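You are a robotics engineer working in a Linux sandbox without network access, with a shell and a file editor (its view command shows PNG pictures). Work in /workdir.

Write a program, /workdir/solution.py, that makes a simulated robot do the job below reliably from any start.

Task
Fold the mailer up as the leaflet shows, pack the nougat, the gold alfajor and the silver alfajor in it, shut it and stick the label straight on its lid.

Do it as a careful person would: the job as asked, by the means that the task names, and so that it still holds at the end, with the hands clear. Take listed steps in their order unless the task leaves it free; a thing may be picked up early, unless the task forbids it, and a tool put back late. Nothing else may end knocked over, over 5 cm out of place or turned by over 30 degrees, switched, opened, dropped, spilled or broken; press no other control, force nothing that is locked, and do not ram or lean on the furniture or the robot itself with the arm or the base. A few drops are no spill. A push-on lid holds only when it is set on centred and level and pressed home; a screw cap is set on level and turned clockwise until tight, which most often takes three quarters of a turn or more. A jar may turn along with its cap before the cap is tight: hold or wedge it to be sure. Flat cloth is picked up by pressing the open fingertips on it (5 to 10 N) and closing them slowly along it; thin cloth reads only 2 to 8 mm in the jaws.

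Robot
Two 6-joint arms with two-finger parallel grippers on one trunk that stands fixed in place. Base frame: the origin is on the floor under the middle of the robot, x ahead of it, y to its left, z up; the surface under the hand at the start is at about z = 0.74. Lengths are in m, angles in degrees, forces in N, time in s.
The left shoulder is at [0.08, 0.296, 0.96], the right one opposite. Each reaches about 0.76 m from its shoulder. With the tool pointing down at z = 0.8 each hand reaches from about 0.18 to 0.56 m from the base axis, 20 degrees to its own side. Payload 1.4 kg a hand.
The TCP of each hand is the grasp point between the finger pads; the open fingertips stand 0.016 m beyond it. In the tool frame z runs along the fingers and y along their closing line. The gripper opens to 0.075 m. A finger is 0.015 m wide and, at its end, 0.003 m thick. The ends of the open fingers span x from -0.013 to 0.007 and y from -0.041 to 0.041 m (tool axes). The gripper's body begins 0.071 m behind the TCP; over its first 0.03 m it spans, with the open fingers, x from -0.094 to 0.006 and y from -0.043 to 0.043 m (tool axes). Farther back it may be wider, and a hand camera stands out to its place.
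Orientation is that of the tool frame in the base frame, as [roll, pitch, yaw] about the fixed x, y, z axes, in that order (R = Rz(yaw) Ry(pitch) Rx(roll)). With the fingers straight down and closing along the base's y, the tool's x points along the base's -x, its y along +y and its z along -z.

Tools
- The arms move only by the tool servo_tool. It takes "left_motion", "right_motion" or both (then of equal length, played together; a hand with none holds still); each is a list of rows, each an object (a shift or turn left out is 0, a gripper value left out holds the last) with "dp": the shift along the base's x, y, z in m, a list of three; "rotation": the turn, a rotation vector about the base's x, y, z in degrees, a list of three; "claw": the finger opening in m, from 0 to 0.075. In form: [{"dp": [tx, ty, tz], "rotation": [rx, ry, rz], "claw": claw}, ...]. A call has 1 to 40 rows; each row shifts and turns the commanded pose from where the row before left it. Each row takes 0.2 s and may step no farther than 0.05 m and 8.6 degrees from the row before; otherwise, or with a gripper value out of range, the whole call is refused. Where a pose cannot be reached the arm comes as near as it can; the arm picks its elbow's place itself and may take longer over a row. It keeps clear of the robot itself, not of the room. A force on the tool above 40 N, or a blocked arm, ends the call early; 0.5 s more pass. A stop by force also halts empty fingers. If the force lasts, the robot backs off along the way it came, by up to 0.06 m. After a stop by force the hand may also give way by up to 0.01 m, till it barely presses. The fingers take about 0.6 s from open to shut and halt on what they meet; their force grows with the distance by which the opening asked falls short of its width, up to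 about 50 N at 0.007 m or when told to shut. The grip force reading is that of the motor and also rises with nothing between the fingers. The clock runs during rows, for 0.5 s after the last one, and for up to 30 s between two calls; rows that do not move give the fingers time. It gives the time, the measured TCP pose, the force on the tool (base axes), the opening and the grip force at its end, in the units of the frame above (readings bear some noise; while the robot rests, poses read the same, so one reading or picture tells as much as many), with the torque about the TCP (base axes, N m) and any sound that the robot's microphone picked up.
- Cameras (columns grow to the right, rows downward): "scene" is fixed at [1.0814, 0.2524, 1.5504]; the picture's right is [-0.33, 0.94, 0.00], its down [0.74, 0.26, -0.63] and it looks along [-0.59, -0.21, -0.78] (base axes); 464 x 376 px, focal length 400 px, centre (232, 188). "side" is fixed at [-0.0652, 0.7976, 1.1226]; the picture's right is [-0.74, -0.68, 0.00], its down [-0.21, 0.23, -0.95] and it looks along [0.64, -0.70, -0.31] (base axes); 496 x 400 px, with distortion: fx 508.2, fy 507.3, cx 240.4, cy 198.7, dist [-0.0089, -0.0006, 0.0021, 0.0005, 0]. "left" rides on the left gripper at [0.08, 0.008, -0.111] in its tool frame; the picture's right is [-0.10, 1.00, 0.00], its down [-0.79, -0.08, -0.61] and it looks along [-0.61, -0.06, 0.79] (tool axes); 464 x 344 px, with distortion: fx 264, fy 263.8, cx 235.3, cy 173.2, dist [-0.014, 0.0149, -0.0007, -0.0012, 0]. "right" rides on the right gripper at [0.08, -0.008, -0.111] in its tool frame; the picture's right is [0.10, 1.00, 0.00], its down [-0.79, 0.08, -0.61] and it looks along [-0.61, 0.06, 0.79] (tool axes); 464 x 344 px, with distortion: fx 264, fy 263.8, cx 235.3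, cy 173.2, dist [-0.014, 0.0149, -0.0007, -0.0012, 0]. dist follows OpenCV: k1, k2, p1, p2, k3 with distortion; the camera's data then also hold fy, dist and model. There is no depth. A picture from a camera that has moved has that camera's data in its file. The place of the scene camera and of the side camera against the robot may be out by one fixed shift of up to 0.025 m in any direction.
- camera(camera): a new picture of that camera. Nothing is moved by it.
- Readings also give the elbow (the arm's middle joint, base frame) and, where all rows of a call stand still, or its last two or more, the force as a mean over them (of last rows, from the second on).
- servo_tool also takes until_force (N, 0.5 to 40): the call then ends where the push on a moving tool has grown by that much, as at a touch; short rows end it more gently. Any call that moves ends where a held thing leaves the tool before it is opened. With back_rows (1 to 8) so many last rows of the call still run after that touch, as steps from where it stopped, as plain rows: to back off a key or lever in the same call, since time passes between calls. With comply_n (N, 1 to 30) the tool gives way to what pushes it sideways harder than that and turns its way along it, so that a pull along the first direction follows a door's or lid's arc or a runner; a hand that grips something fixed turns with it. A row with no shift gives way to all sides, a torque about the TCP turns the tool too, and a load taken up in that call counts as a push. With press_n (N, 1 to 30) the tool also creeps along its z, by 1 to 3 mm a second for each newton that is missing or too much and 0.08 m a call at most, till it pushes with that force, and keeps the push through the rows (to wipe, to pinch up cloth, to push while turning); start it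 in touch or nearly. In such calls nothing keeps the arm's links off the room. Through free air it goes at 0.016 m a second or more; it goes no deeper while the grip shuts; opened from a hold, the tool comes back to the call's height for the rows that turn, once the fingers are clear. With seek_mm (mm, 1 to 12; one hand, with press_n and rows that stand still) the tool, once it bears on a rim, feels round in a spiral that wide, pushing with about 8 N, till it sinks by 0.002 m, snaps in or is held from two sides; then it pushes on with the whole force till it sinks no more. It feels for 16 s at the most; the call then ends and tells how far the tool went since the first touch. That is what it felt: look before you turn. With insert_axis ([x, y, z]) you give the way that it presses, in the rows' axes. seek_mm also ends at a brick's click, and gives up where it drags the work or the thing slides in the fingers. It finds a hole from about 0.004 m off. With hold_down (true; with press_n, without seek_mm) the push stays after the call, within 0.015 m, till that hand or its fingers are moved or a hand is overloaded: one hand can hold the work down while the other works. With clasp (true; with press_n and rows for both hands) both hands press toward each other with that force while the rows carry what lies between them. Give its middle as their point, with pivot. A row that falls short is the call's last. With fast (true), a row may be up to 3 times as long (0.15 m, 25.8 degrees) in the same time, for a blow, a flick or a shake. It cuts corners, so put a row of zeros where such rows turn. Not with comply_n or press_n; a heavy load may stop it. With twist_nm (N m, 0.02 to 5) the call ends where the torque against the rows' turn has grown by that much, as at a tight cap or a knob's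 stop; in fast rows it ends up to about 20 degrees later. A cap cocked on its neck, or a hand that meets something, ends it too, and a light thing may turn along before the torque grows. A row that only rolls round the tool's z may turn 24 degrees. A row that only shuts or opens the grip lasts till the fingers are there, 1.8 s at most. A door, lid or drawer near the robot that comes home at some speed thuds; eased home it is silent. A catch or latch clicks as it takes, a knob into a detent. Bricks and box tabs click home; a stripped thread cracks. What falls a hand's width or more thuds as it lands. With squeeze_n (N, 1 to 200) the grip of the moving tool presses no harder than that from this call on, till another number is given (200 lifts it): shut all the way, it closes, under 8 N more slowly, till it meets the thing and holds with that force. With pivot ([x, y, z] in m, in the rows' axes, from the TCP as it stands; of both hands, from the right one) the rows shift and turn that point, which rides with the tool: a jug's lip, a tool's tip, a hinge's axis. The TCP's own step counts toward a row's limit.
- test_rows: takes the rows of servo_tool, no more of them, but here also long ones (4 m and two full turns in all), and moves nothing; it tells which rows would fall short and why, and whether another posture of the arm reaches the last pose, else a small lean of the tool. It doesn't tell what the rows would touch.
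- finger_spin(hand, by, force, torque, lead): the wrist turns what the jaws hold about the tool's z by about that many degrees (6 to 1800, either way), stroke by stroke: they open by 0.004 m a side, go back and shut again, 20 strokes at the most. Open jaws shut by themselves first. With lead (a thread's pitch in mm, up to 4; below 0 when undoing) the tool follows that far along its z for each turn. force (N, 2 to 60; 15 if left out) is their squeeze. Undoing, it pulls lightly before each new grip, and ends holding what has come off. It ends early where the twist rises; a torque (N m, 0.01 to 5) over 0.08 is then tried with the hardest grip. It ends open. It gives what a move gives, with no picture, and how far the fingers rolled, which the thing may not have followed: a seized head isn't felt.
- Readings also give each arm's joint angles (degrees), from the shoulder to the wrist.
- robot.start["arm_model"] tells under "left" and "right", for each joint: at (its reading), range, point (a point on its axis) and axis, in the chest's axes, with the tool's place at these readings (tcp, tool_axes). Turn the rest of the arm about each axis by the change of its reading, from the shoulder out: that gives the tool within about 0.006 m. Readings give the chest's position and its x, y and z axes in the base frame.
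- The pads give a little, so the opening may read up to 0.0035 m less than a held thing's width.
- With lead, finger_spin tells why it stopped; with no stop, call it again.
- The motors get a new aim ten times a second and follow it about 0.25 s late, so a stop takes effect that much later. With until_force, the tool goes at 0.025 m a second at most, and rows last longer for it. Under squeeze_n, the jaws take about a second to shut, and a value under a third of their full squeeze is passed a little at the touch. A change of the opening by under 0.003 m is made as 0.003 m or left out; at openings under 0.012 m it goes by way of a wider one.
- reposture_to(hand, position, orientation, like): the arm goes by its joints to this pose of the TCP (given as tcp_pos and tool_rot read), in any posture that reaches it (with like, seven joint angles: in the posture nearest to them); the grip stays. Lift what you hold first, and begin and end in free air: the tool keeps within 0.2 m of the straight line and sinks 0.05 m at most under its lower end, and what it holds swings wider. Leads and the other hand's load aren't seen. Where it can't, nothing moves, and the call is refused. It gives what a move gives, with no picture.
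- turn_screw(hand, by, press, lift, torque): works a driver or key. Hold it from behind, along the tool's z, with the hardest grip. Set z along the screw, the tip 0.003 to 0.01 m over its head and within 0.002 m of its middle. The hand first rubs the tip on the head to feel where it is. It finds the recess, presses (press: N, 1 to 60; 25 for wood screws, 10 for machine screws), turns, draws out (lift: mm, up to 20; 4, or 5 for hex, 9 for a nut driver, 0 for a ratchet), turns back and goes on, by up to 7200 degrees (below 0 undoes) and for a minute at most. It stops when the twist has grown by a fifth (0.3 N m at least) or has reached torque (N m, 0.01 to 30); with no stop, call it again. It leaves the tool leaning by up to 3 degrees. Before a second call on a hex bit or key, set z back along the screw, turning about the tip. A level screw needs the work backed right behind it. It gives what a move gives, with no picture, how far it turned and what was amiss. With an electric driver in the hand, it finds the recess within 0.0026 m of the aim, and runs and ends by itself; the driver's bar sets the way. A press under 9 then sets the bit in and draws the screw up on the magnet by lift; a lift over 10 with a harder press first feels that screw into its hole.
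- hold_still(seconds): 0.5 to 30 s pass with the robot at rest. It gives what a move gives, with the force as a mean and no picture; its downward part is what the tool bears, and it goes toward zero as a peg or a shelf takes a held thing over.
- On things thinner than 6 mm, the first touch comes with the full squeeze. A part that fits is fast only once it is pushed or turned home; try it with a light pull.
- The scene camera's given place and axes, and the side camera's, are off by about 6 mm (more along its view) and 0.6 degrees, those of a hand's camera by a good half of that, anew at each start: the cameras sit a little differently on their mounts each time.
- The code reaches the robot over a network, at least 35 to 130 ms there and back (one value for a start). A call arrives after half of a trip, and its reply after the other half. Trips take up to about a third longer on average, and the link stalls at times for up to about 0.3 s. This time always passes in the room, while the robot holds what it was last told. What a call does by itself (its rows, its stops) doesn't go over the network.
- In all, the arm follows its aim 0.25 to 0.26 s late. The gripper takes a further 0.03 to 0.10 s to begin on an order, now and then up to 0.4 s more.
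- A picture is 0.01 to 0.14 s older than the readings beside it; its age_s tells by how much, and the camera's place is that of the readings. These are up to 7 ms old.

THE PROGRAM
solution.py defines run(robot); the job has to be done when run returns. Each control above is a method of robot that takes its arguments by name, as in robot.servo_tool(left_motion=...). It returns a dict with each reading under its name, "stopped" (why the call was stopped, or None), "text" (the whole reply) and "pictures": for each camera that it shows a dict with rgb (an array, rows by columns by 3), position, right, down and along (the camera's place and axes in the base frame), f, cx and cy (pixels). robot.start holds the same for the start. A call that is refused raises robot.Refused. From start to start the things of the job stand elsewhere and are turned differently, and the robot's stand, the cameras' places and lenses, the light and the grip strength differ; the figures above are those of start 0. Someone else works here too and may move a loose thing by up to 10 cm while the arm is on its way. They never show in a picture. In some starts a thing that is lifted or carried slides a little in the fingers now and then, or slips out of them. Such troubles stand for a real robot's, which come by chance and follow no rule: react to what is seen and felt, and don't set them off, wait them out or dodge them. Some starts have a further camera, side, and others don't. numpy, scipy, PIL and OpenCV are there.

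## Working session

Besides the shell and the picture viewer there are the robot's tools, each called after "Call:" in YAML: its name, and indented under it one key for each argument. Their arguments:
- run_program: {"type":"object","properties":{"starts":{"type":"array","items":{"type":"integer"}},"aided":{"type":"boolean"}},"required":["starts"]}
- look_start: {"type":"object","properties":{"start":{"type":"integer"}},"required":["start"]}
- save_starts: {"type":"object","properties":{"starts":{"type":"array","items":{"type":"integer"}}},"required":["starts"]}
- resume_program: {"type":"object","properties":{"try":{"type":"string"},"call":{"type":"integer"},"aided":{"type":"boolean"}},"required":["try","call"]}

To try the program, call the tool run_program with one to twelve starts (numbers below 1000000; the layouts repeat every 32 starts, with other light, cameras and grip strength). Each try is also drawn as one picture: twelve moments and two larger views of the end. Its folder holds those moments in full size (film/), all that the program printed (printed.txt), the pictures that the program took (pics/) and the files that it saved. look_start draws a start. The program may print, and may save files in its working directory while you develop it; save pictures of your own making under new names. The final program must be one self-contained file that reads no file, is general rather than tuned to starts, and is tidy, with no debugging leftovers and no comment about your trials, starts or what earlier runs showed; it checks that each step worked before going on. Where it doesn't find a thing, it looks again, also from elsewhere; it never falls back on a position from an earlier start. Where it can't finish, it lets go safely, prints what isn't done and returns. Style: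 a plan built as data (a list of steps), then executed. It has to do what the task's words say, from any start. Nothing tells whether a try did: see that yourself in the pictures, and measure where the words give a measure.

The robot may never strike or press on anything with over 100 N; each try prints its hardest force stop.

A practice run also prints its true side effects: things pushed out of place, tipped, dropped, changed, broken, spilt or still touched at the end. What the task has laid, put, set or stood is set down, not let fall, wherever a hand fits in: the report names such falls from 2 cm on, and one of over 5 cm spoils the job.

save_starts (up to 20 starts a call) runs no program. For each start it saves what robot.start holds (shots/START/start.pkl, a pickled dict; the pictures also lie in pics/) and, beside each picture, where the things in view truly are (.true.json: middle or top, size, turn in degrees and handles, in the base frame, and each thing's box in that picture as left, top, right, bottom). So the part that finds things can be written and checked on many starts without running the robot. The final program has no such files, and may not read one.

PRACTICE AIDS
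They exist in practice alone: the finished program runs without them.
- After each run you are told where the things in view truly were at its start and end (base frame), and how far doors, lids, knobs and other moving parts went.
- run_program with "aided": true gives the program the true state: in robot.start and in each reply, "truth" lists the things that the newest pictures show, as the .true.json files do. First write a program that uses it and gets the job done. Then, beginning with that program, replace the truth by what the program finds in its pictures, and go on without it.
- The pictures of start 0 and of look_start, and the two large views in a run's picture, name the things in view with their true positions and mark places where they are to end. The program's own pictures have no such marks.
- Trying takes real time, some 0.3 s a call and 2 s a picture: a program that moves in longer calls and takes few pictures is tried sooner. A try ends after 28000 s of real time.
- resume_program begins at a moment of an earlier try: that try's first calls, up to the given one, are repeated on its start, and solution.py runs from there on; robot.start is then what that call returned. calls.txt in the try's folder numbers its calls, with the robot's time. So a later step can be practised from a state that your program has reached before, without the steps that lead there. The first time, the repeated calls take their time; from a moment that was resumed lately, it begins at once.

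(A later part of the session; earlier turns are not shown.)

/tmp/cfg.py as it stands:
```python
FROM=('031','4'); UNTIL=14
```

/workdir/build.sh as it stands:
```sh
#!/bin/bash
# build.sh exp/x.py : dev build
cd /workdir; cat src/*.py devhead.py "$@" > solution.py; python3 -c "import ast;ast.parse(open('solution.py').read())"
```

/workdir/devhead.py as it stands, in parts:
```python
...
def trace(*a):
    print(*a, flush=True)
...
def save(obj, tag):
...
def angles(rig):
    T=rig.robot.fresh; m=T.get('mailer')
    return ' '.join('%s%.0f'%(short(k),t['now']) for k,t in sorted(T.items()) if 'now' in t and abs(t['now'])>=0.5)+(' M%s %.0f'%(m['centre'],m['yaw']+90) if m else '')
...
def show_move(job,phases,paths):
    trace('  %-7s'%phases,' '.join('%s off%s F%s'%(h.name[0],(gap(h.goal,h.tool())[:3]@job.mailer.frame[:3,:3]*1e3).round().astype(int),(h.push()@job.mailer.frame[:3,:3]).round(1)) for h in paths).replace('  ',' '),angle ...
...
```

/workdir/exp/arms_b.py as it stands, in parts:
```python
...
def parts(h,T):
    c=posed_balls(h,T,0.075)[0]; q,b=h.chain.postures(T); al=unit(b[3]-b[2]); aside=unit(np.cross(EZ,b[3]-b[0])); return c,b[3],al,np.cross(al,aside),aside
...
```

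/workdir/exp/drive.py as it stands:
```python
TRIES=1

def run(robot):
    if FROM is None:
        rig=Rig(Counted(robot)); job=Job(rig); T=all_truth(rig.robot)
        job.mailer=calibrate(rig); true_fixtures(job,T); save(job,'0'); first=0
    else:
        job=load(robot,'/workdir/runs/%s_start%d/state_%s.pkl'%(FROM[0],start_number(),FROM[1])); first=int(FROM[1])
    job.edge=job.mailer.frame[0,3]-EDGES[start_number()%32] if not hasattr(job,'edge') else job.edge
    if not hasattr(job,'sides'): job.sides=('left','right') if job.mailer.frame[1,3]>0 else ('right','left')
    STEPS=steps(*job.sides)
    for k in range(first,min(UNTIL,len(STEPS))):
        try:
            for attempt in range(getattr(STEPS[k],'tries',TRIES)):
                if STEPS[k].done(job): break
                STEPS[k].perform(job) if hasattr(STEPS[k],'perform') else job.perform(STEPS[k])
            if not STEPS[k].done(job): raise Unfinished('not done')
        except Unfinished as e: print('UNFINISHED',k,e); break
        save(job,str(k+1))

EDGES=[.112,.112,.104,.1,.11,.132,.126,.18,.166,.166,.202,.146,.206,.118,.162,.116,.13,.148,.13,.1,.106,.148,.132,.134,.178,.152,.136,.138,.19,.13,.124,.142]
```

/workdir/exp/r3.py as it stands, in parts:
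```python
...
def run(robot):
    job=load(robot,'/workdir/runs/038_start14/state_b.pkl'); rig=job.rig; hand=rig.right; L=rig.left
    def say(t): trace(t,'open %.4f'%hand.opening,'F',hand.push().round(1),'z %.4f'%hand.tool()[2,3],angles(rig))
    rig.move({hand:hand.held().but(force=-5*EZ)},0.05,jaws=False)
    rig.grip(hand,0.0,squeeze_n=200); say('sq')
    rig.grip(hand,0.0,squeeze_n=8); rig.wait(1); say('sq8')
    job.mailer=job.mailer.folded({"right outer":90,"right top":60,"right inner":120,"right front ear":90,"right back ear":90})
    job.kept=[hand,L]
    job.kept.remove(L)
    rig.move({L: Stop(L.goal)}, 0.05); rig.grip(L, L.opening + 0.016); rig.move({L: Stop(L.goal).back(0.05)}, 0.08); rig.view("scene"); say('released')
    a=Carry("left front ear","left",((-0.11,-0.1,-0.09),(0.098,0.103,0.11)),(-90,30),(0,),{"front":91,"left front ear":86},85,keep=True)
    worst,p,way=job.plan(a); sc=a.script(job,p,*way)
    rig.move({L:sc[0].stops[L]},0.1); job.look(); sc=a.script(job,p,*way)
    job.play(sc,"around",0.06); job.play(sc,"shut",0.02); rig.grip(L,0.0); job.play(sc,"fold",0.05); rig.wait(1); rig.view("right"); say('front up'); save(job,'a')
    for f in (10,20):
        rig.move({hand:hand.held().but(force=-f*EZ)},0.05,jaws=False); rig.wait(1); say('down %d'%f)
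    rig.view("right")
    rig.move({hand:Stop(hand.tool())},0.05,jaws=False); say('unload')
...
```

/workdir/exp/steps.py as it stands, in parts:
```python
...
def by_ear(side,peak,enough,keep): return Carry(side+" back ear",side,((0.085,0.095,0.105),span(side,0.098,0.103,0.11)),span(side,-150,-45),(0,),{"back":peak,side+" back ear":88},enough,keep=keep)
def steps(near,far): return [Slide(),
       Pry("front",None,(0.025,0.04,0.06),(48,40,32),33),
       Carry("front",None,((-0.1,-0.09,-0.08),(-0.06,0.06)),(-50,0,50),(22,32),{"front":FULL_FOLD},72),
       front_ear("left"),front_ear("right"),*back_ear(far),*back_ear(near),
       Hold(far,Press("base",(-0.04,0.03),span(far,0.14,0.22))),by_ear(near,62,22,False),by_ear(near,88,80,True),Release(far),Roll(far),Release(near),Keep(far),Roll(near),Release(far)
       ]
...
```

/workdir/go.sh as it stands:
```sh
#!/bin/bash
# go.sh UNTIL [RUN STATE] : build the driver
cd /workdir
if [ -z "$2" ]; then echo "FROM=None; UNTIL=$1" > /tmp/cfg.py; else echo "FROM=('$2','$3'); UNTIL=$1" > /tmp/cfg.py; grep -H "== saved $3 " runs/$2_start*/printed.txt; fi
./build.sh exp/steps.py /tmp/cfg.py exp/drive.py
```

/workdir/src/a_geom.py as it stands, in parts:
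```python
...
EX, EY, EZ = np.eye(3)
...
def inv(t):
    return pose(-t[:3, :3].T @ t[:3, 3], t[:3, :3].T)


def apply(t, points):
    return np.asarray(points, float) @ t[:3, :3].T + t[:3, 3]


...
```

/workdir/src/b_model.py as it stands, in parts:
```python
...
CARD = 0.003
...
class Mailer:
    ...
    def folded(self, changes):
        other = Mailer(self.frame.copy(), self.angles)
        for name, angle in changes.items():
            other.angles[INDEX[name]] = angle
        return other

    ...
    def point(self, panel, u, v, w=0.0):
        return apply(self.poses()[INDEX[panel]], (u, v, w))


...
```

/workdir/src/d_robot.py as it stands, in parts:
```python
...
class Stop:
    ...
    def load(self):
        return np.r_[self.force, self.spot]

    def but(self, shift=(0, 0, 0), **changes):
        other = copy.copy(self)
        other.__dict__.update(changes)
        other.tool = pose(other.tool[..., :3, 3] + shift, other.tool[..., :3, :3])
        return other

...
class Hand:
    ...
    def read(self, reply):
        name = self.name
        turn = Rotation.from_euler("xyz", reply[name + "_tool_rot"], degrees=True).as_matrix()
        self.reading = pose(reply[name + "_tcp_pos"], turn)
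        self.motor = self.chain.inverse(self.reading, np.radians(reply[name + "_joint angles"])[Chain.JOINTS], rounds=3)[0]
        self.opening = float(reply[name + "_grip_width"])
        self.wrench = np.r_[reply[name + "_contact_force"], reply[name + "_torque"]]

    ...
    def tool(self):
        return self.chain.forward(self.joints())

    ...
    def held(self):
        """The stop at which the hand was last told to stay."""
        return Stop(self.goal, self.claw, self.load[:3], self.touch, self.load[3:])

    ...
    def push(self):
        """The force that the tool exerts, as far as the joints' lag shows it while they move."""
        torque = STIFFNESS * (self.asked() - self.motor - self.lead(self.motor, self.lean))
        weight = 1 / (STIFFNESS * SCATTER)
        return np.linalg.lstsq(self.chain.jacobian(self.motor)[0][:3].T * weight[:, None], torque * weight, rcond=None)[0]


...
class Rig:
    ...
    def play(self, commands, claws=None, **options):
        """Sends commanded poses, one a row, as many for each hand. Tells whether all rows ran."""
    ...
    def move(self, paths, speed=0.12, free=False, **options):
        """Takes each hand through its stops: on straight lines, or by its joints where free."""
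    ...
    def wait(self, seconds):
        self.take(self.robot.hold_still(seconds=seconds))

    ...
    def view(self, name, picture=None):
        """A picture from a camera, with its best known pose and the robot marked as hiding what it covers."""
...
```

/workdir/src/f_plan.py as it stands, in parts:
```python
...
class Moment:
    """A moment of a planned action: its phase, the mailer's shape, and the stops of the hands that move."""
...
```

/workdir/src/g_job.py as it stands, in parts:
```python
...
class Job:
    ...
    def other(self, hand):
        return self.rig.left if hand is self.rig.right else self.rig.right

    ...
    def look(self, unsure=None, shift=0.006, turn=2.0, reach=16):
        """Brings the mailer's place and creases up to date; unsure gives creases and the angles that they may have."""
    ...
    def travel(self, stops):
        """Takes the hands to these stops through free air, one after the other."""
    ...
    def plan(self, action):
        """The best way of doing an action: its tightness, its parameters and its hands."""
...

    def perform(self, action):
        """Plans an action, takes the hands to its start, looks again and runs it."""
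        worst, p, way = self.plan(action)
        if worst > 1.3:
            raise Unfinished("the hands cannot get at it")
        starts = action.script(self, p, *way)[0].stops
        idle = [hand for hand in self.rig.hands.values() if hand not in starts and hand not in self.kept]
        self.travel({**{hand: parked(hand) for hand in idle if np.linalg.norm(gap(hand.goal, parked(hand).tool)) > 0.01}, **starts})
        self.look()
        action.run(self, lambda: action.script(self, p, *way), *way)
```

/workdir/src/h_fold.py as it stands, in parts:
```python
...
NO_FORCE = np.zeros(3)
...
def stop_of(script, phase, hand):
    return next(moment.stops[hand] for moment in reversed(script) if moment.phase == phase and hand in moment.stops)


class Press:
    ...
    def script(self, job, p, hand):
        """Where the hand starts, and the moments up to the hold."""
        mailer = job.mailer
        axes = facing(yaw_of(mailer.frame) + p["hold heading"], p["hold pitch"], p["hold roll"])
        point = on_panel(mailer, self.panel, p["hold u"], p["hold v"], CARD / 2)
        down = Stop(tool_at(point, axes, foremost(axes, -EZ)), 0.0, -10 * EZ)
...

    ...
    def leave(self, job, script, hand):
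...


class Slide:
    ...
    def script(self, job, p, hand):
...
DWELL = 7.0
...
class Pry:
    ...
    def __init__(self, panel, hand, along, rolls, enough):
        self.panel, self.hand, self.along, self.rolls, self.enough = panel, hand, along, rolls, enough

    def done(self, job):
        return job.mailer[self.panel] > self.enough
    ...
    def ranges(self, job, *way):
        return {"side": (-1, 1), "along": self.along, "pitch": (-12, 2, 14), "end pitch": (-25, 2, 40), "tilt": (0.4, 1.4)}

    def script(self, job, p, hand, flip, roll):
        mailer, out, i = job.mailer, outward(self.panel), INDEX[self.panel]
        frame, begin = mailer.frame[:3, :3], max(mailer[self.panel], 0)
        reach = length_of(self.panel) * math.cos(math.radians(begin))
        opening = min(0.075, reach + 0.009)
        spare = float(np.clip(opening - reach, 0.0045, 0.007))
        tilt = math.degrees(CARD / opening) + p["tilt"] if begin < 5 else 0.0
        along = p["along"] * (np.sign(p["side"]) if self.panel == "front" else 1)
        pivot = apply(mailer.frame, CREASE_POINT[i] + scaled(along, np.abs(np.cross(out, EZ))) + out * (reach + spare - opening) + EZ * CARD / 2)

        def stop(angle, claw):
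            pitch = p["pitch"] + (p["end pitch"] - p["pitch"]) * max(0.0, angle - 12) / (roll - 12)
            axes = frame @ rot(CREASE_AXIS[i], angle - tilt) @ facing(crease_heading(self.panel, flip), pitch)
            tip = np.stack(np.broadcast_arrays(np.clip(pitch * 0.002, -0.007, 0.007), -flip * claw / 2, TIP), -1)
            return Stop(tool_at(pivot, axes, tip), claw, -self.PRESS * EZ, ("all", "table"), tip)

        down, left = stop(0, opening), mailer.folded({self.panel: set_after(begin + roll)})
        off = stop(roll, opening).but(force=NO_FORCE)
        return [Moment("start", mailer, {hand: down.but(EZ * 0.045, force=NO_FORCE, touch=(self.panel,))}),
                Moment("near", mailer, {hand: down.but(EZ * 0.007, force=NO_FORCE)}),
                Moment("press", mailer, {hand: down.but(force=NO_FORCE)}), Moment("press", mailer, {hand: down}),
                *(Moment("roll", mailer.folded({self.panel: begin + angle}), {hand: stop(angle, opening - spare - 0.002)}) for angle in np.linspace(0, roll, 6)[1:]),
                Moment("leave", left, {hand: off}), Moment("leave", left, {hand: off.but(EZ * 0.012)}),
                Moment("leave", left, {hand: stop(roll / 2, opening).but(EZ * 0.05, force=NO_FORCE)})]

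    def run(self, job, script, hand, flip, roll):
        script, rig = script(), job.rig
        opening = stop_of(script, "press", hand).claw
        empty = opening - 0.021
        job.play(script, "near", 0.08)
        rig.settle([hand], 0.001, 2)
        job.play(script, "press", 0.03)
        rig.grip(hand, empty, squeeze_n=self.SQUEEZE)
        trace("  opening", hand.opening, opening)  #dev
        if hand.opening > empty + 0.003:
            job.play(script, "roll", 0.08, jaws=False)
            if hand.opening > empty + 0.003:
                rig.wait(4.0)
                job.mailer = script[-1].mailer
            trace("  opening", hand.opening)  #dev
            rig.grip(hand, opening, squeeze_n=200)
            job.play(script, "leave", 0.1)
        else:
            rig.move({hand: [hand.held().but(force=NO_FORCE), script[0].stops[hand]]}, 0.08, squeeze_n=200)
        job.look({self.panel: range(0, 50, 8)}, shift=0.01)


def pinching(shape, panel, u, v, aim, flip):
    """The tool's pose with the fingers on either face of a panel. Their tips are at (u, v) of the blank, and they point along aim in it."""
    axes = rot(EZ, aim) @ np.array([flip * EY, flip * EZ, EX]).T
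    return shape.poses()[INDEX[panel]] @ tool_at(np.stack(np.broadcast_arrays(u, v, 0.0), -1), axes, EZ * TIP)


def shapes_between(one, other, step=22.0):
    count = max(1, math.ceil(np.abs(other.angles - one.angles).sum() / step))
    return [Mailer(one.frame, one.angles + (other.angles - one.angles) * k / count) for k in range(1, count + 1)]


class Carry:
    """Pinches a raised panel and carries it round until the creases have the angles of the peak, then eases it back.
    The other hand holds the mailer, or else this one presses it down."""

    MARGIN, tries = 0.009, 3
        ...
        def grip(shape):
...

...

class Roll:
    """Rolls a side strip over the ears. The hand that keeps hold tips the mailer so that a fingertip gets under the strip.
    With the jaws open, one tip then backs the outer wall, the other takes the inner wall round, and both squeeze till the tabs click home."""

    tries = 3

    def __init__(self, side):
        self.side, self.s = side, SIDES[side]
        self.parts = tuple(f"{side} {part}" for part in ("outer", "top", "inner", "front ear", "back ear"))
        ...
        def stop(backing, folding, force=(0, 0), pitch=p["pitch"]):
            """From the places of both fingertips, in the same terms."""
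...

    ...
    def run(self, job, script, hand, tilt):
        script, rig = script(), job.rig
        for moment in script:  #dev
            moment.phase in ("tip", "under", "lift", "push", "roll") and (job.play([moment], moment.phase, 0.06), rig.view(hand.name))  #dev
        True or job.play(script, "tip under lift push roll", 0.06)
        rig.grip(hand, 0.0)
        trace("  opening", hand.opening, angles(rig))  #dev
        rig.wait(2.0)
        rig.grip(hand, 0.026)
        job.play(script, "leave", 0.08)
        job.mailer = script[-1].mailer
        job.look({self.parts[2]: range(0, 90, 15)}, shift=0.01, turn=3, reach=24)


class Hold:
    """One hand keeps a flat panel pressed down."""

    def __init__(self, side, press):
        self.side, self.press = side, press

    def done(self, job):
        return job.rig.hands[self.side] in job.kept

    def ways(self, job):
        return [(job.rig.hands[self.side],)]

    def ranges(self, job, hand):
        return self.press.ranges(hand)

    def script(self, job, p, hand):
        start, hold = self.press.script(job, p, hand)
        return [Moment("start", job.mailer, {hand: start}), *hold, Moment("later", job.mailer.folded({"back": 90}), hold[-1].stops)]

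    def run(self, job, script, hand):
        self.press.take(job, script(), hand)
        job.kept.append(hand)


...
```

Call:
resume_program:
  try: "038_start14"
  call: 411
  aided: true

```text
start 14: the program ran to its end; ended at 868 s after 29 calls; force stops 0; side effects: sb box left front ear is still touched; sb box right inner is still touched; sb box front is still touched; sb box right front ear is still touched; picture: runs/039_start14/film.png
truly, at the start (base frame, m): mailer middle [0.456, 0.097, 0.741], turned -85.0 degrees; nougat middle [0.643, 0.29, 0.748], turned -30.0 degrees; mailer inside top [0.46, 0.097, 0.743], turned -85.0 degrees; gold alfajor middle [0.465, -0.243, 0.749], turned -52.0 degrees; silver alfajor middle [0.514, -0.333, 0.749], turned 104.0 degrees; label middle [0.549, -0.16, 0.815], turned -93.0 degrees; mailer front wall middle [0.366, 0.089, 0.741], turned to -0.0 degrees (shut 90.0, open 0.0); mailer left front ear middle [0.358, 0.193, 0.741], turned to -0.0 degrees (shut 90.0, open 0.0); mailer right inner wall middle [0.473, -0.102, 0.741], turned to 0.0 degrees (shut 90.0, open 0.0); mailer left outer wall middle [0.445, 0.216, 0.741], turned to -0.0 degrees (shut 90.0, open 0.0); mailer right front ear middle [0.376, -0.015, 0.741], turned to -0.0 degrees (shut 90.0, open 0.0); mailer right wall top middle [0.469, -0.063, 0.741], turned to 0.0 degrees (shut 90.0, open 0.0); mailer left wall top middle [0.442, 0.256, 0.741], turned to 0.0 degrees (shut 90.0, open 0.0); mailer right outer wall middle [0.466, -0.023, 0.741], turned to -0.0 degrees (shut 90.0, open 0.0); mailer left inner wall middle [0.439, 0.295, 0.741], turned to 0.0 degrees (shut 90.0, open 0.0); label feeder middle [0.59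, -0.163, 0.777], turned -93.0 degrees
truly, at the end (base frame, m): mailer middle [0.405, 0.109, 0.742], turned -80.0 degrees; nougat middle [0.643, 0.29, 0.748], turned -30.0 degrees; gold alfajor middle [0.465, -0.243, 0.749], turned -52.0 degrees; silver alfajor middle [0.514, -0.333, 0.749], turned 104.0 degrees; label middle [0.549, -0.16, 0.815], turned -93.0 degrees; mailer right outer wall middle [0.421, 0.027, 0.778], turned to 89.7 degrees (shut 90.0, open 0.0); mailer right inner wall middle [0.418, 0.041, 0.783], turned to 111.1 degrees (shut 90.0, open 0.0); mailer right front ear middle [0.386, 0.024, 0.779], turned to 89.5 degrees (shut 90.0, open 0.0); mailer left front ear middle [0.357, 0.184, 0.779], turned to 85.3 degrees (shut 90.0, open 0.0); mailer right wall top middle [0.42, 0.03, 0.817], turned to 55.4 degrees (shut 90.0, open 0.0); mailer right back ear middle [0.456, 0.037, 0.78], turned to 89.4 degrees (shut 90.0, open 0.0); mailer left back ear middle [0.427, 0.197, 0.78], turned to 83.7 degrees (shut 90.0, open 0.0); mailer left outer wall middle [0.384, 0.227, 0.748], turned to 10.6 degrees (shut 90.0, open 0.0); mailer front wall middle [0.348, 0.099, 0.777], turned to 83.4 degrees (shut 90.0, open 0.0); mailer left wall top middle [0.377, 0.265, 0.756], turned to 0.1 degrees (shut 90.0, open 0.0); mailer back wall middle [0.465, 0.12, 0.778], turned to 79.3 degrees (shut 90.0, open 0.0)
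truly, parts that move: mailer front wall turns from 90 (shut) to 0 (open) degrees: -0 at the start, -0 to 83.4 on the way, 83.4 at the end; mailer left front ear turns from 90 (shut) to 0 (open) degrees: -0 at the start, -0 to 85.7 on the way, 85.3 at the end; mailer right inner wall turns from 90 (shut) to 0 (open) degrees: 0 at the start, 0 to 121.4 on the way, 111.1 at the end; mailer left outer wall turns from 90 (shut) to 0 (open) degrees: -0 at the start, -0 to 10.8 on the way, 10.6 at the end; mailer right front ear turns from 90 (shut) to 0 (open) degrees: -0 at the start, -0 to 93.6 on the way, 89.5 at the end; mailer right wall top turns from 90 (shut) to 0 (open) degrees: 0 at the start, -0.4 to 68.5 on the way, 55.4 at the end; mailer left wall top turns from 90 (shut) to 0 (open) degrees: 0 at the start, 0 to 0.2 on the way, 0.1 at the end; mailer right outer wall turns from 90 (shut) to 0 (open) degrees: -0 at the start, -0 to 90.4 on the way, 89.7 at the end
sq open 0.0083 F [ 1.4  0.7 -6.4] z 0.7885 b87 Lbe86 Lfe81 Lo11 Rbe90 Rfe90 Ri121 Ro90 Rt58 M[0.403, 0.108, 0.741] 12
sq8 open 0.0092 F [ 1.4  0.8 -6.4] z 0.7883 b87 Lbe86 Lfe81 Lo11 Rbe90 Rfe90 Ri121 Ro90 Rt57 M[0.403, 0.108, 0.741] 12
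released open 0.0092 F [ 1.4  0.8 -6.6] z 0.7884 b87 f78 Lbe84 Lfe81 Lo11 Rbe90 Rfe90 Ri121 Ro90 Rt58 M[0.403, 0.108, 0.741] 12
PLAN Carry left front ear ['left', -1, 0] cost 7.50 worst 1.04 2 u=-0.11 v=0.109 aim=15.5 call 419
  key fold ['left'] [(0.0, 0), (0.0, 0), (1.04, 54), (0.0, 0)] ['l:flap']
  key keep ['left'] [(0.0, 0), (0.0, 0), (1.04, 54), (0.0, 0)] ['l:flap']
  look [(253, 327), (41, 233), (17, 91)] err 1.3 0.7 -0.2 f 76/79 b 87/87 Lfe 83/81 Lbe 83/? Rfe 90/90 Rbe 90/90 Ro 90/90 Rt 60/59 Ri 120/120
  around  l off[ 0 0 -1] F[-0.4 0.1 1.4] b87 f79 Lbe84 Lfe81 Lo11 Rbe90 Rfe90 Ri120 Ro90 Rt60 M[0.403, 0.108, 0.741] 12
  shut    l off[ 0 0 -1] F[-0.4 0.1 1.5] b87 f79 Lbe84 Lfe84 Lo11 Rbe90 Rfe90 Ri120 Ro90 Rt60 M[0.403, 0.108, 0.741] 12
  fold    l off[-7 2 2] F[ 2.4 -0.1 -9.1] b81 f83 Lbe84 Lfe86 Lo11 Rbe90 Rfe90 Ri118 Ro90 Rt62 M[0.406, 0.11, 0.741] 11
front up open 0.0089 F [ 0.7  0.5 -6.2] z 0.7877 b81 f83 Lbe84 Lfe86 Lo11 Rbe90 Rfe90 Ri118 Ro90 Rt62 M[0.406, 0.11, 0.741] 11
== saved a call 429 sim 855 real 181 {'servo_tool': [11, 61, 0, 852], 'hold_still': [2, 9, 0, 3], 'camera': [5, 5, 5, 0]}
down 10 open 0.0089 F [  0.4   0.4 -11. ] z 0.7864 b81 f83 Lbe84 Lfe86 Lo11 Rbe90 Rfe90 Ri118 Ro90 Rt62 M[0.406, 0.11, 0.741] 11
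down 20 open 0.0092 F [ -3.1  -2.1 -13.6] z 0.7705 f83 Lbe84 Lfe86 Lo11 Rbe90 Rfe90 Ri117 Ro90 Rt63 M[0.406, 0.11, 0.741] 11
unload open 0.0092 F [-1.2 -0.3  0.9] z 0.7746 f83 Lbe84 Lfe86 Lo11 Rbe90 Rfe90 Ri117 Ro90 Rt63 M[0.406, 0.109, 0.741] 11
opened open 0.0122 F [-1.  -0.6  1.5] z 0.7738 f83 Lbe84 Lfe85 Lo11 Rbe90 Rfe90 Ri117 Ro90 Rt59 M[0.405, 0.109, 0.741] 11
opened open 0.0165 F [-1.  -0.8  1.7] z 0.7738 f83 Lbe84 Lfe85 Lo11 Rbe90 Rfe90 Ri116 Ro90 Rt58 M[0.405, 0.109, 0.741] 11
opened open 0.0205 F [-1.1 -1.1  2.1] z 0.7737 b80 f83 Lbe84 Lfe85 Lo11 Rbe90 Rfe90 Ri114 Ro90 Rt57 M[0.405, 0.109, 0.741] 11
opened open 0.0304 F [-0.8 -1.   1.9] z 0.7737 f83 Lbe84 Lfe85 Lo11 Rbe89 Rfe90 Ri111 Ro90 Rt55 M[0.405, 0.109, 0.742] 10
```

```bash
cd /workdir
python3 - <<E
s=open('src/h_fold.py').read()
s=s.replace('''        self.panel, self.hand, self.along, self.rolls, self.enough = panel, hand, along, rolls, enough
''','''        self.panel, self.hand, self.along, self.rolls, self.enough = panel, hand, along, rolls, enough
        self.slips = 0
''')
s=s.replace(''', "end pitch": (-25, 2, 40), "tilt": (0.4, 1.4)}''',''', "end pitch": (-25, 2, 40)}''')
s=s.replace('''math.degrees(CARD / opening) + p["tilt"] if''','''math.degrees(CARD / opening) + (1.2, 2.0, 0.6)[self.slips % 3] if''')
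s=s.replace('''        return [Moment("start", mailer, {hand: down.but(EZ * 0.045, force=NO_FORCE, touch=(self.panel,))}),
                Moment("near", mailer, {hand: down.but(EZ * 0.007, force=NO_FORCE)}),
''','''        wide = stop(0, min(0.075, opening + 0.014 * (begin > 12))).but(force=NO_FORCE)
        return [Moment("start", mailer, {hand: wide.but(EZ * 0.045, touch=(self.panel,))}), Moment("near", mailer, {hand: wide.but(EZ * 0.007)}),
''')
s=s.replace('''        trace("  opening", hand.opening, opening)  #dev
        if hand.opening > empty + 0.003:
            job.play(script, "roll", 0.08, jaws=False)
            if hand.opening > empty + 0.003:
                rig.wait(4.0)
                job.mailer = script[-1].mailer
''','''        trace("  opening", hand.opening, opening)  #dev
        self.slips += 1
        if hand.opening > empty + 0.003:
            job.play(script, "roll", 0.08, jaws=False)
            if hand.opening > empty + 0.003:
                rig.wait(4.0)
                job.mailer, self.slips = script[-1].mailer, self.slips - 1
''')
old=s[s.index('''        trace("  opening", hand.opening)  #dev
        job.play(script, "fold", 0.08)'''):s.index("class Roll:")]
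new='''        trace("  opening", hand.opening)  #dev
        caught = 0.001 < hand.opening < 0.005
        if not caught:
            rig.move({hand: [stop_of(script, "around", hand), script[0].stops[hand]]}, 0.08)
        elif self.keep:
            job.play(script, "fold", 0.08)
            job.play(script, "keep", 0.05)
            job.kept.append(hand)
        else:
            job.play(script, "fold", 0.08)
            rig.wait(DWELL)
            show_move(job, "dwell", [hand])  #dev
            job.play(script, "ease", 0.1)
            rig.grip(hand, 2 * self.MARGIN)
            job.play(script, "leave", 0.08)
        if caught:
            job.mailer = script[-1].mailer
        if self.holds:
            self.holds.leave(job, script, job.other(hand))
        job.look({name: () if caught else range(0, 100, 10) for name in self.peak}, shift=0.015, turn=4, reach=32)


'''
s=s.replace(old,new)
old=s[s.index('''        for moment in script:  #dev
            moment.phase in ("tip"'''):s.index("class Hold:")]
new='''        def say(t): trace(t,'open %.4f'%hand.opening,'F',hand.push().round(1),'z %.4f'%hand.tool()[2,3],angles(rig))
        job.play(script, "tip under lift push", 0.06)
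        for m in [m for m in script if m.phase=="roll"]: job.play([m],"roll",0.05); rig.view(hand.name)
        save(job,'b')
        for k in range(3):
            rig.move({hand:hand.held().but(force=-6*EZ)},0.05,jaws=False)
            rig.grip(hand, 0.0); say('shut'); rig.wait(2.0); say('later')
            rig.grip(hand, 0.016); say('opened')
        rig.grip(hand, 0.026); rig.view(hand.name)
        job.play(script, "leave", 0.08)
        job.mailer = script[-1].mailer
        job.look({self.parts[2]: range(0, 90, 15)}, shift=0.01, turn=3, reach=24)


'''
s=s.replace(old,new)
open('src/h_fold.py','w').write(s)
s=open('exp/steps.py').read()
s=s.replace("by_ear(near,88,80,True)","by_ear(near,91,80,True)")
open('exp/steps.py','w').write(s)
E
./go.sh 14 031 4
```

```text
runs/031_start14/printed.txt:== saved 4 call 125 sim 257 real 276
```

Call:
resume_program:
  try: "031_start14"
  call: 125
  aided: true

```text
start 14: the program ran to its end; ended at 642 s after 188 calls; force stops 0; side effects: sb box left back ear is still touched; picture: runs/040_start14/film.png
truly, at the start (base frame, m): mailer middle [0.456, 0.097, 0.741], turned -85.0 degrees; nougat middle [0.643, 0.29, 0.748], turned -30.0 degrees; mailer inside top [0.46, 0.097, 0.743], turned -85.0 degrees; gold alfajor middle [0.465, -0.243, 0.749], turned -52.0 degrees; silver alfajor middle [0.514, -0.333, 0.749], turned 104.0 degrees; label middle [0.549, -0.16, 0.815], turned -93.0 degrees; mailer front wall middle [0.366, 0.089, 0.741], turned to -0.0 degrees (shut 90.0, open 0.0); mailer left front ear middle [0.358, 0.193, 0.741], turned to -0.0 degrees (shut 90.0, open 0.0); mailer right inner wall middle [0.473, -0.102, 0.741], turned to 0.0 degrees (shut 90.0, open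 0.0); mailer left outer wall middle [0.445, 0.216, 0.741], turned to -0.0 degrees (shut 90.0, open 0.0); mailer right front ear middle [0.376, -0.015, 0.741], turned to -0.0 degrees (shut 90.0, open 0.0); mailer right wall top middle [0.469, -0.063, 0.741], turned to 0.0 degrees (shut 90.0, open 0.0); mailer left wall top middle [0.442, 0.256, 0.741], turned to 0.0 degrees (shut 90.0, open 0.0); mailer right outer wall middle [0.466, -0.023, 0.741], turned to -0.0 degrees (shut 90.0, open 0.0); mailer left inner wall middle [0.439, 0.295, 0.741], turned to 0.0 degrees (shut 90.0, open 0.0); label feeder middle [0.59, -0.163, 0.777], turned -93.0 degrees
truly, at the end (base frame, m): mailer middle [0.407, 0.107, 0.741], turned -81.0 degrees; nougat middle [0.643, 0.29, 0.748], turned -30.0 degrees; mailer inside top [0.411, 0.108, 0.743], turned -81.0 degrees; gold alfajor middle [0.465, -0.243, 0.749], turned -52.0 degrees; silver alfajor middle [0.514, -0.333, 0.749], turned 104.0 degrees; label middle [0.549, -0.16, 0.815], turned -93.0 degrees; mailer left back ear middle [0.424, 0.192, 0.776], turned to 86.9 degrees (shut 90.0, open 0.0); mailer right inner wall middle [0.422, 0.013, 0.817], turned to 69.8 degrees (shut 90.0, open 0.0); mailer left front ear middle [0.358, 0.184, 0.78], turned to 81.3 degrees (shut 90.0, open 0.0); mailer left outer wall middle [0.389, 0.225, 0.748], turned to 10.6 degrees (shut 90.0, open 0.0); mailer right lid wing middle [0.474, 0.017, 0.866], turned to 0.3 degrees (shut 90.0, open 0.0); mailer right wall top middle [0.427, -0.02, 0.802], turned to 39.5 degrees (shut 90.0, open 0.0); mailer right front ear middle [0.384, 0.02, 0.78], turned to 83.3 degrees (shut 90.0, open 0.0); mailer left lid wing middle [0.443, 0.213, 0.866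], turned to 0.8 degrees (shut 90.0, open 0.0); mailer right back ear middle [0.449, 0.032, 0.776], turned to 87.0 degrees (shut 90.0, open 0.0); mailer right outer wall middle [0.423, 0.002, 0.77], turned to 51.3 degrees (shut 90.0, open 0.0)
truly, parts that move: mailer front wall turns from 90 (shut) to 0 (open) degrees: -0 at the start, -0 to 83.6 on the way, 81 at the end; mailer left front ear turns from 90 (shut) to 0 (open) degrees: -0 at the start, -0 to 81.5 on the way, 81.3 at the end; mailer right inner wall turns from 90 (shut) to 0 (open) degrees: 0 at the start, 0 to 116.6 on the way, 69.8 at the end; mailer left outer wall turns from 90 (shut) to 0 (open) degrees: -0 at the start, -0 to 11 on the way, 10.6 at the end; mailer right front ear turns from 90 (shut) to 0 (open) degrees: -0 at the start, -1.2 to 141.1 on the way, 83.3 at the end; mailer right wall top turns from 90 (shut) to 0 (open) degrees: 0 at the start, -0.2 to 73.5 on the way, 39.5 at the end; mailer left wall top turns from 90 (shut) to 0 (open) degrees: 0 at the start, 0 to 0.1 on the way, 0 at the end; mailer right outer wall turns from 90 (shut) to 0 (open) degrees: -0 at the start, -1 to 90.3 on the way, 51.3 at the end
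7/87 Rfe 76/? Rbe 85/?
  tip under lift push r off[-7 5 5] F[ 5.3 5. -4.3] l off[-5 2 -4] F[-0.9 0.4 -9.4] Lbe87 Lfe81 Llidw1 Lo11 Rfe89 Ri5 Ro87 Rt6 M[0.406, 0.108, 0.741] 9
  roll    r off[-8 5 1] F[ 3.9 3.8 -5.6] Lbe87 Lfe81 Llidw1 Lo11 Rbe90 Rfe90 Ri14 Ro90 Rt36 M[0.406, 0.108, 0.741] 9
  roll    r off[-9 1 -5] F[ 2.6 -0.3 -4.5] f80 Lbe87 Lfe81 Llidw1 Lo11 Rbe90 Rfe90 Ri40 Ro90 Rt63 M[0.406, 0.108, 0.741] 9
  roll    r off[-8 -7 -7] F[ 2. -0.9 -2.4] Lbe87 Lfe81 Llidw1 Lo11 Rbe90 Rfe89 Ri69 Ro89 Rt65 M[0.406, 0.108, 0.741] 9
  roll    r off[-5 -4 -3] F[ 1.3 -1.7 -0.6] f80 Lbe87 Lfe81 Llidw1 Lo11 Rbe89 Rfe89 Ri74 Ro88 Rt74 M[0.406, 0.108, 0.741] 9
  roll    r off[-4 -1 1] F[ 1.8 -1.2 -0.2] Lbe87 Lfe81 Llidw1 Lo11 Rbe89 Rfe89 Ri92 Ro89 Rt73 M[0.406, 0.108, 0.741] 9
== saved b call 295 sim 618 real 553 {'servo_tool': [93, 377, 0, 568], 'reposture_to': [1, 0, 0, 1], 'camera': [68, 47, 68, 0], 'hold_still': [8, 66, 0, 49]}
shut open 0.0083 F [-0.8 -1.1 -0.3] z 0.7698 f81 Lbe87 Lfe81 Llidw1 Lo11 Rbe90 Rfe90 Ri112 Ro90 Rt68 M[0.406, 0.108, 0.741] 9
later open 0.0083 F [-0.9 -1.1 -0.2] z 0.7698 f81 Lbe87 Lfe81 Llidw1 Lo11 Rbe90 Rfe90 Ri112 Ro90 Rt68 M[0.406, 0.108, 0.741] 9
opened open 0.0165 F [-0.8 -1.1  0.1] z 0.7673 Lbe87 Lfe81 Llidw1 Lo11 Rbe90 Rfe90 Ri114 Ro90 Rt65 M[0.406, 0.108, 0.741] 9
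shut open 0.0083 F [-0.5 -1.  -0.4] z 0.7685 f81 Lbe87 Lfe81 Llidw1 Lo11 Rbe90 Rfe90 Ri115 Ro90 Rt65 M[0.407, 0.107, 0.742] 9
later open 0.0083 F [-0.4 -1.  -0.5] z 0.7689 f81 Lbe87 Lfe81 Llidw1 Lo11 Rbe90 Rfe90 Ri116 Ro90 Rt64 M[0.407, 0.107, 0.742] 9
opened open 0.0165 F [-0.2 -0.9 -0.6] z 0.7693 f81 Lbe87 Lfe81 Llidw1 Lo11 Rbe90 Rfe90 Ri114 Ro90 Rt63 M[0.407, 0.107, 0.741] 9
shut open 0.0083 F [-0.  -0.8 -0.9] z 0.7699 f81 Lbe87 Lfe81 Llidw1 Lo11 Rbe90 Rfe90 Ri116 Ro90 Rt64 M[0.407, 0.107, 0.742] 9
later open 0.0083 F [ 0.  -0.8 -1. ] z 0.7702 f81 Lbe87 Lfe81 Llidw1 Lo11 Rbe90 Rfe90 Ri117 Ro90 Rt63 M[0.407, 0.107, 0.742] 9
opened open 0.0165 F [ 0.1 -0.8 -1.1] z 0.7704 f81 Lbe87 Lfe81 Llidw1 Lo11 Rbe90 Rfe90 Ri114 Ro90 Rt62 M[0.407, 0.107, 0.741] 9
  leave   r off[-4 0 3] F[ 1.9 -0.7 -0. ] Lbe87 Lfe81 Llidw1 Lo11 Rbe87 Rfe83 Ri70 Ro51 Rt40 M[0.407, 0.107, 0.741] 9
  look [(206, 301), (20, 65), (9, 66)] err -2.0 2.5 -1.6 f 80/? b 90/? Lfe 87/81 Lbe 88/87 Lo -0/11 Rfe 90/83 Rbe 90/87 Ro 90/51 Rt 90/40 Ri 90/70
== saved 14 call 313 sim 642 real 616 {'servo_tool': [104, 416, 0, 584], 'reposture_to': [1, 0, 0, 1], 'camera': [72, 51, 72, 0], 'hold_still': [11, 86, 0, 57]}
```

```bash
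cd /workdir
cat > exp/r4.py <<E
def run(robot):
    job=load(robot,'/workdir/runs/031_start14/state_2.pkl'); rig=job.rig; job.edge=0.29
    a=steps("left","right")[2]
    worst,p,way=job.plan(a); hand=way[0]; job.travel(a.script(job,p,*way)[0].stops); job.look(); sc=a.script(job,p,*way)
    def say(t): trace(t,'open %.4f'%hand.opening,'F',hand.push().round(1),rig.robot.fresh.get('mailer front wall',{}).get('now'),angles(rig))
    job.play(sc,"around",0.06); job.play(sc,"shut",0.02); rig.grip(hand,0.0); job.play(sc,"fold",0.08); rig.view(hand.name); rig.wait(1); say('peak'); save(job,'a')
    top=hand.held(); edge=job.mailer.folded({"front":141}).point("front",-0.125,p["v"]); spot=apply(inv(top.tool),edge)
    for f in (6,12,20,28):
        rig.move({hand:top.but(force=-f*EZ,spot=spot)},0.05,jaws=False); rig.wait(1); say('down %d'%f)
    rig.wait(5)
    rig.move({hand:top},0.05,jaws=False); say('back')
    job.play(sc,"ease",0.1); rig.grip(hand,0.018); job.play(sc,"leave",0.08); job.mailer=sc[-1].mailer; job.look({"front":()}); rig.wait(5); say('rest')
E
./build.sh exp/steps.py exp/r4.py
```

```text
(no output)
```

Call:
resume_program:
  try: "031_start14"
  call: 79
  aided: true

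```text
start 14: the program ran to its end; ended at 204 s after 35 calls; force stops 0; side effects: sb box right front ear is still touched; sb box right side is still touched; picture: runs/041_start14/film.png
truly, at the start (base frame, m): mailer middle [0.456, 0.097, 0.741], turned -85.0 degrees; nougat middle [0.643, 0.29, 0.748], turned -30.0 degrees; mailer inside top [0.46, 0.097, 0.743], turned -85.0 degrees; gold alfajor middle [0.465, -0.243, 0.749], turned -52.0 degrees; silver alfajor middle [0.514, -0.333, 0.749], turned 104.0 degrees; label middle [0.549, -0.16, 0.815], turned -93.0 degrees; mailer front wall middle [0.366, 0.089, 0.741], turned to -0.0 degrees (shut 90.0, open 0.0); mailer left front ear middle [0.358, 0.193, 0.741], turned to -0.0 degrees (shut 90.0, open 0.0); mailer right inner wall middle [0.473, -0.102, 0.741], turned to 0.0 degrees (shut 90.0, open 0.0); mailer left outer wall middle [0.445, 0.216, 0.741], turned to -0.0 degrees (shut 90.0, open 0.0); mailer right front ear middle [0.376, -0.015, 0.741], turned to -0.0 degrees (shut 90.0, open 0.0); mailer right wall top middle [0.469, -0.063, 0.741], turned to 0.0 degrees (shut 90.0, open 0.0); mailer left wall top middle [0.442, 0.256, 0.741], turned to 0.0 degrees (shut 90.0, open 0.0); mailer right outer wall middle [0.466, -0.023, 0.741], turned to -0.0 degrees (shut 90.0, open 0.0); mailer left inner wall middle [0.439, 0.295, 0.741], turned to 0.0 degrees (shut 90.0, open 0.0); label feeder middle [0.59, -0.163, 0.777], turned -93.0 degrees
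truly, at the end (base frame, m): mailer middle [0.358, 0.155, 0.742], turned -92.0 degrees; nougat middle [0.643, 0.29, 0.748], turned -30.0 degrees; mailer inside top [0.362, 0.155, 0.743], turned -92.0 degrees; gold alfajor middle [0.465, -0.243, 0.749], turned -52.0 degrees; silver alfajor middle [0.514, -0.333, 0.749], turned 104.0 degrees; label middle [0.549, -0.16, 0.815], turned -93.0 degrees; mailer right front ear middle [0.278, 0.053, 0.768], turned to -1.8 degrees (shut 90.0, open 0.0); mailer right outer wall middle [0.354, 0.035, 0.741], turned to 0.1 degrees (shut 90.0, open 0.0); mailer right wall top middle [0.352, -0.005, 0.742], turned to 0.5 degrees (shut 90.0, open 0.0); mailer front wall middle [0.281, 0.157, 0.77], turned to 51.5 degrees (shut 90.0, open 0.0); mailer right inner wall middle [0.351, -0.044, 0.742], turned to 0.1 degrees (shut 90.0, open 0.0); mailer right back ear middle [0.443, 0.048, 0.742], turned to 0.3 degrees (shut 90.0, open 0.0); mailer left front ear middle [0.285, 0.261, 0.769], turned to 0.0 degrees (shut 90.0, open 0.0); mailer back wall middle [0.448, 0.152, 0.742], turned to -0.0 degrees (shut 90.0, open 0.0); mailer left outer wall middle [0.362, 0.275, 0.742], turned to 0.0 degrees (shut 90.0, open 0.0); mailer left back ear middle [0.45, 0.256, 0.742], turned to 0.0 degrees (shut 90.0, open 0.0)
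truly, parts that move: mailer front wall turns from 90 (shut) to 0 (open) degrees: -0 at the start, -0 to 64.9 on the way, 51.5 at the end; mailer left front ear turns from 90 (shut) to 0 (open) degrees: -0 at the start, -0 to -0 on the way, 0 at the end; mailer right inner wall turns from 90 (shut) to 0 (open) degrees: 0 at the start, 0 to 0.1 on the way, 0.1 at the end; mailer left outer wall turns from 90 (shut) to 0 (open) degrees: -0 at the start, -0 to 0.1 on the way, 0 at the end; mailer right front ear turns from 90 (shut) to 0 (open) degrees: -0 at the start, -9.1 to -0 on the way, -1.8 at the end; mailer right wall top turns from 90 (shut) to 0 (open) degrees: 0 at the start, 0 to 0.5 on the way, 0.5 at the end; mailer left wall top turns from 90 (shut) to 0 (open) degrees: 0 at the start, 0 to 0 on the way, -0 at the end; mailer right outer wall turns from 90 (shut) to 0 (open) degrees: -0 at the start, -0 to 0.3 on the way, 0.1 at the end
grees)
cut short None ['right hand out of reach, approached as far as the arm can: row 2 (row 2: the arm would meet the other arm; short by 0.03 m and 6.0 degrees)']
down 6 open 0.0076 F [-4.7 -5.5  9. ] 60.9 f61 Rfe-8 Rt0 M[0.362, 0.154, 0.742] -5
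   [95 servo_tool] right hand out of reach, approached as far as the arm can: row 2 (row 2: the arm would meet the other arm; short by 0.01 m and 2.0 degrees)
cut short None ['right hand out of reach, approached as far as the arm can: row 2 (row 2: the arm would meet the other arm; short by 0.01 m and 2.0 degrees)']
down 12 open 0.0073 F [-5.1 -5.9  9.4] 60.9 f61 Rfe-7 Rt0 M[0.361, 0.154, 0.742] -4
   [98 servo_tool] right hand out of reach, approached as far as the arm can: row 2 (row 2: the arm would meet the other arm; short by 0.017 m and 3.0 degrees)
cut short None ['right hand out of reach, approached as far as the arm can: row 2 (row 2: the arm would meet the other arm; short by 0.017 m and 3.0 degrees)']
down 20 open 0.0069 F [-5.2 -6.   9.6] 61.0 f61 Rfe-7 Rt0 M[0.36, 0.155, 0.742] -4
   [101 servo_tool] right hand out of reach, approached as far as the arm can: row 2 (row 2: the arm would meet the other arm; short by 0.02 m and 4.0 degrees)
cut short None ['right hand out of reach, approached as far as the arm can: row 2 (row 2: the arm would meet the other arm; short by 0.02 m and 4.0 degrees)']
down 28 open 0.0066 F [-5.3 -6.1  9.7] 61.0 f61 Rfe-7 Rt0 M[0.359, 0.155, 0.742] -4
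back open 0.0059 F [ 1.2  0.9 -2.4] 60.8 f61 Rfe-6 Rt0 M[0.358, 0.155, 0.742] -3
   [106 servo_tool] right hand out of reach, approached as far as the arm can: row 1 (row 1: the arm would meet the other arm; short by 0.003 m and 1.0 degrees)
cut short None ['right hand out of reach, approached as far as the arm can: row 1 (row 1: the arm would meet the other arm; short by 0.003 m and 1.0 degrees)']
  ease    r off[-1 0 0] F[ 4.2  5.9 -10.6] f64 Rfe-6 Rt0 M[0.357, 0.156, 0.742] -3
   [109 servo_tool] right hand out of reach, approached as far as the arm can: row 1 (row 1: the arm would meet the other arm; short by 0.012 m and 2.0 degrees)
cut short None ['right hand out of reach, approached as far as the arm can: row 1 (row 1: the arm would meet the other arm; short by 0.012 m and 2.0 degrees)']
  leave   r off[-1 0 0] F[ 5.2 5.5 -8.9] f52 Rfe-2 Rt0 M[0.358, 0.155, 0.742] -2
  look [(55, 439), (4, 80), (25, 137)] err 22.2 -30.0 6.2 f 78/52 Rfe 0/-2
rest open 0.0185 F [ 5.1  5.7 -9. ] 51.5 f52 Rfe-2 Rt0 M[0.358, 0.155, 0.742] -2
```

```bash
cd /workdir; python3 - <<E
s=open('src/g_job.py').read()
s=s.replace('''    def perform(self, action):
        """Plans an action, takes the hands to its start, looks again and runs it."""
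''','''    def approach(self, action):
        """Plans an action, takes the hands to its start and looks again. Returns its script, and its way."""
''').replace('''        action.run(self, lambda: action.script(self, p, *way), *way)''','''        return lambda: action.script(self, p, *way), way

    def perform(self, action):
        script, way = self.approach(action)
        action.run(self, script, *way)''')
open('src/g_job.py','w').write(s)
s=open('exp/r4.py').read()
s=s.replace("worst,p,way=job.plan(a); hand=way[0]; job.travel(a.script(job,p,*way)[0].stops); job.look(); sc=a.script(job,p,*way)","sc,way=job.approach(a); hand=way[0]; sc=sc()")
s=s.replace('p["v"])','apply(inv(job.mailer.frame),top.tool[:3,3])[1])')
open('exp/r4.py','w').write(s)
E
./build.sh exp/steps.py exp/r4.py
```

```text
(no output)
```

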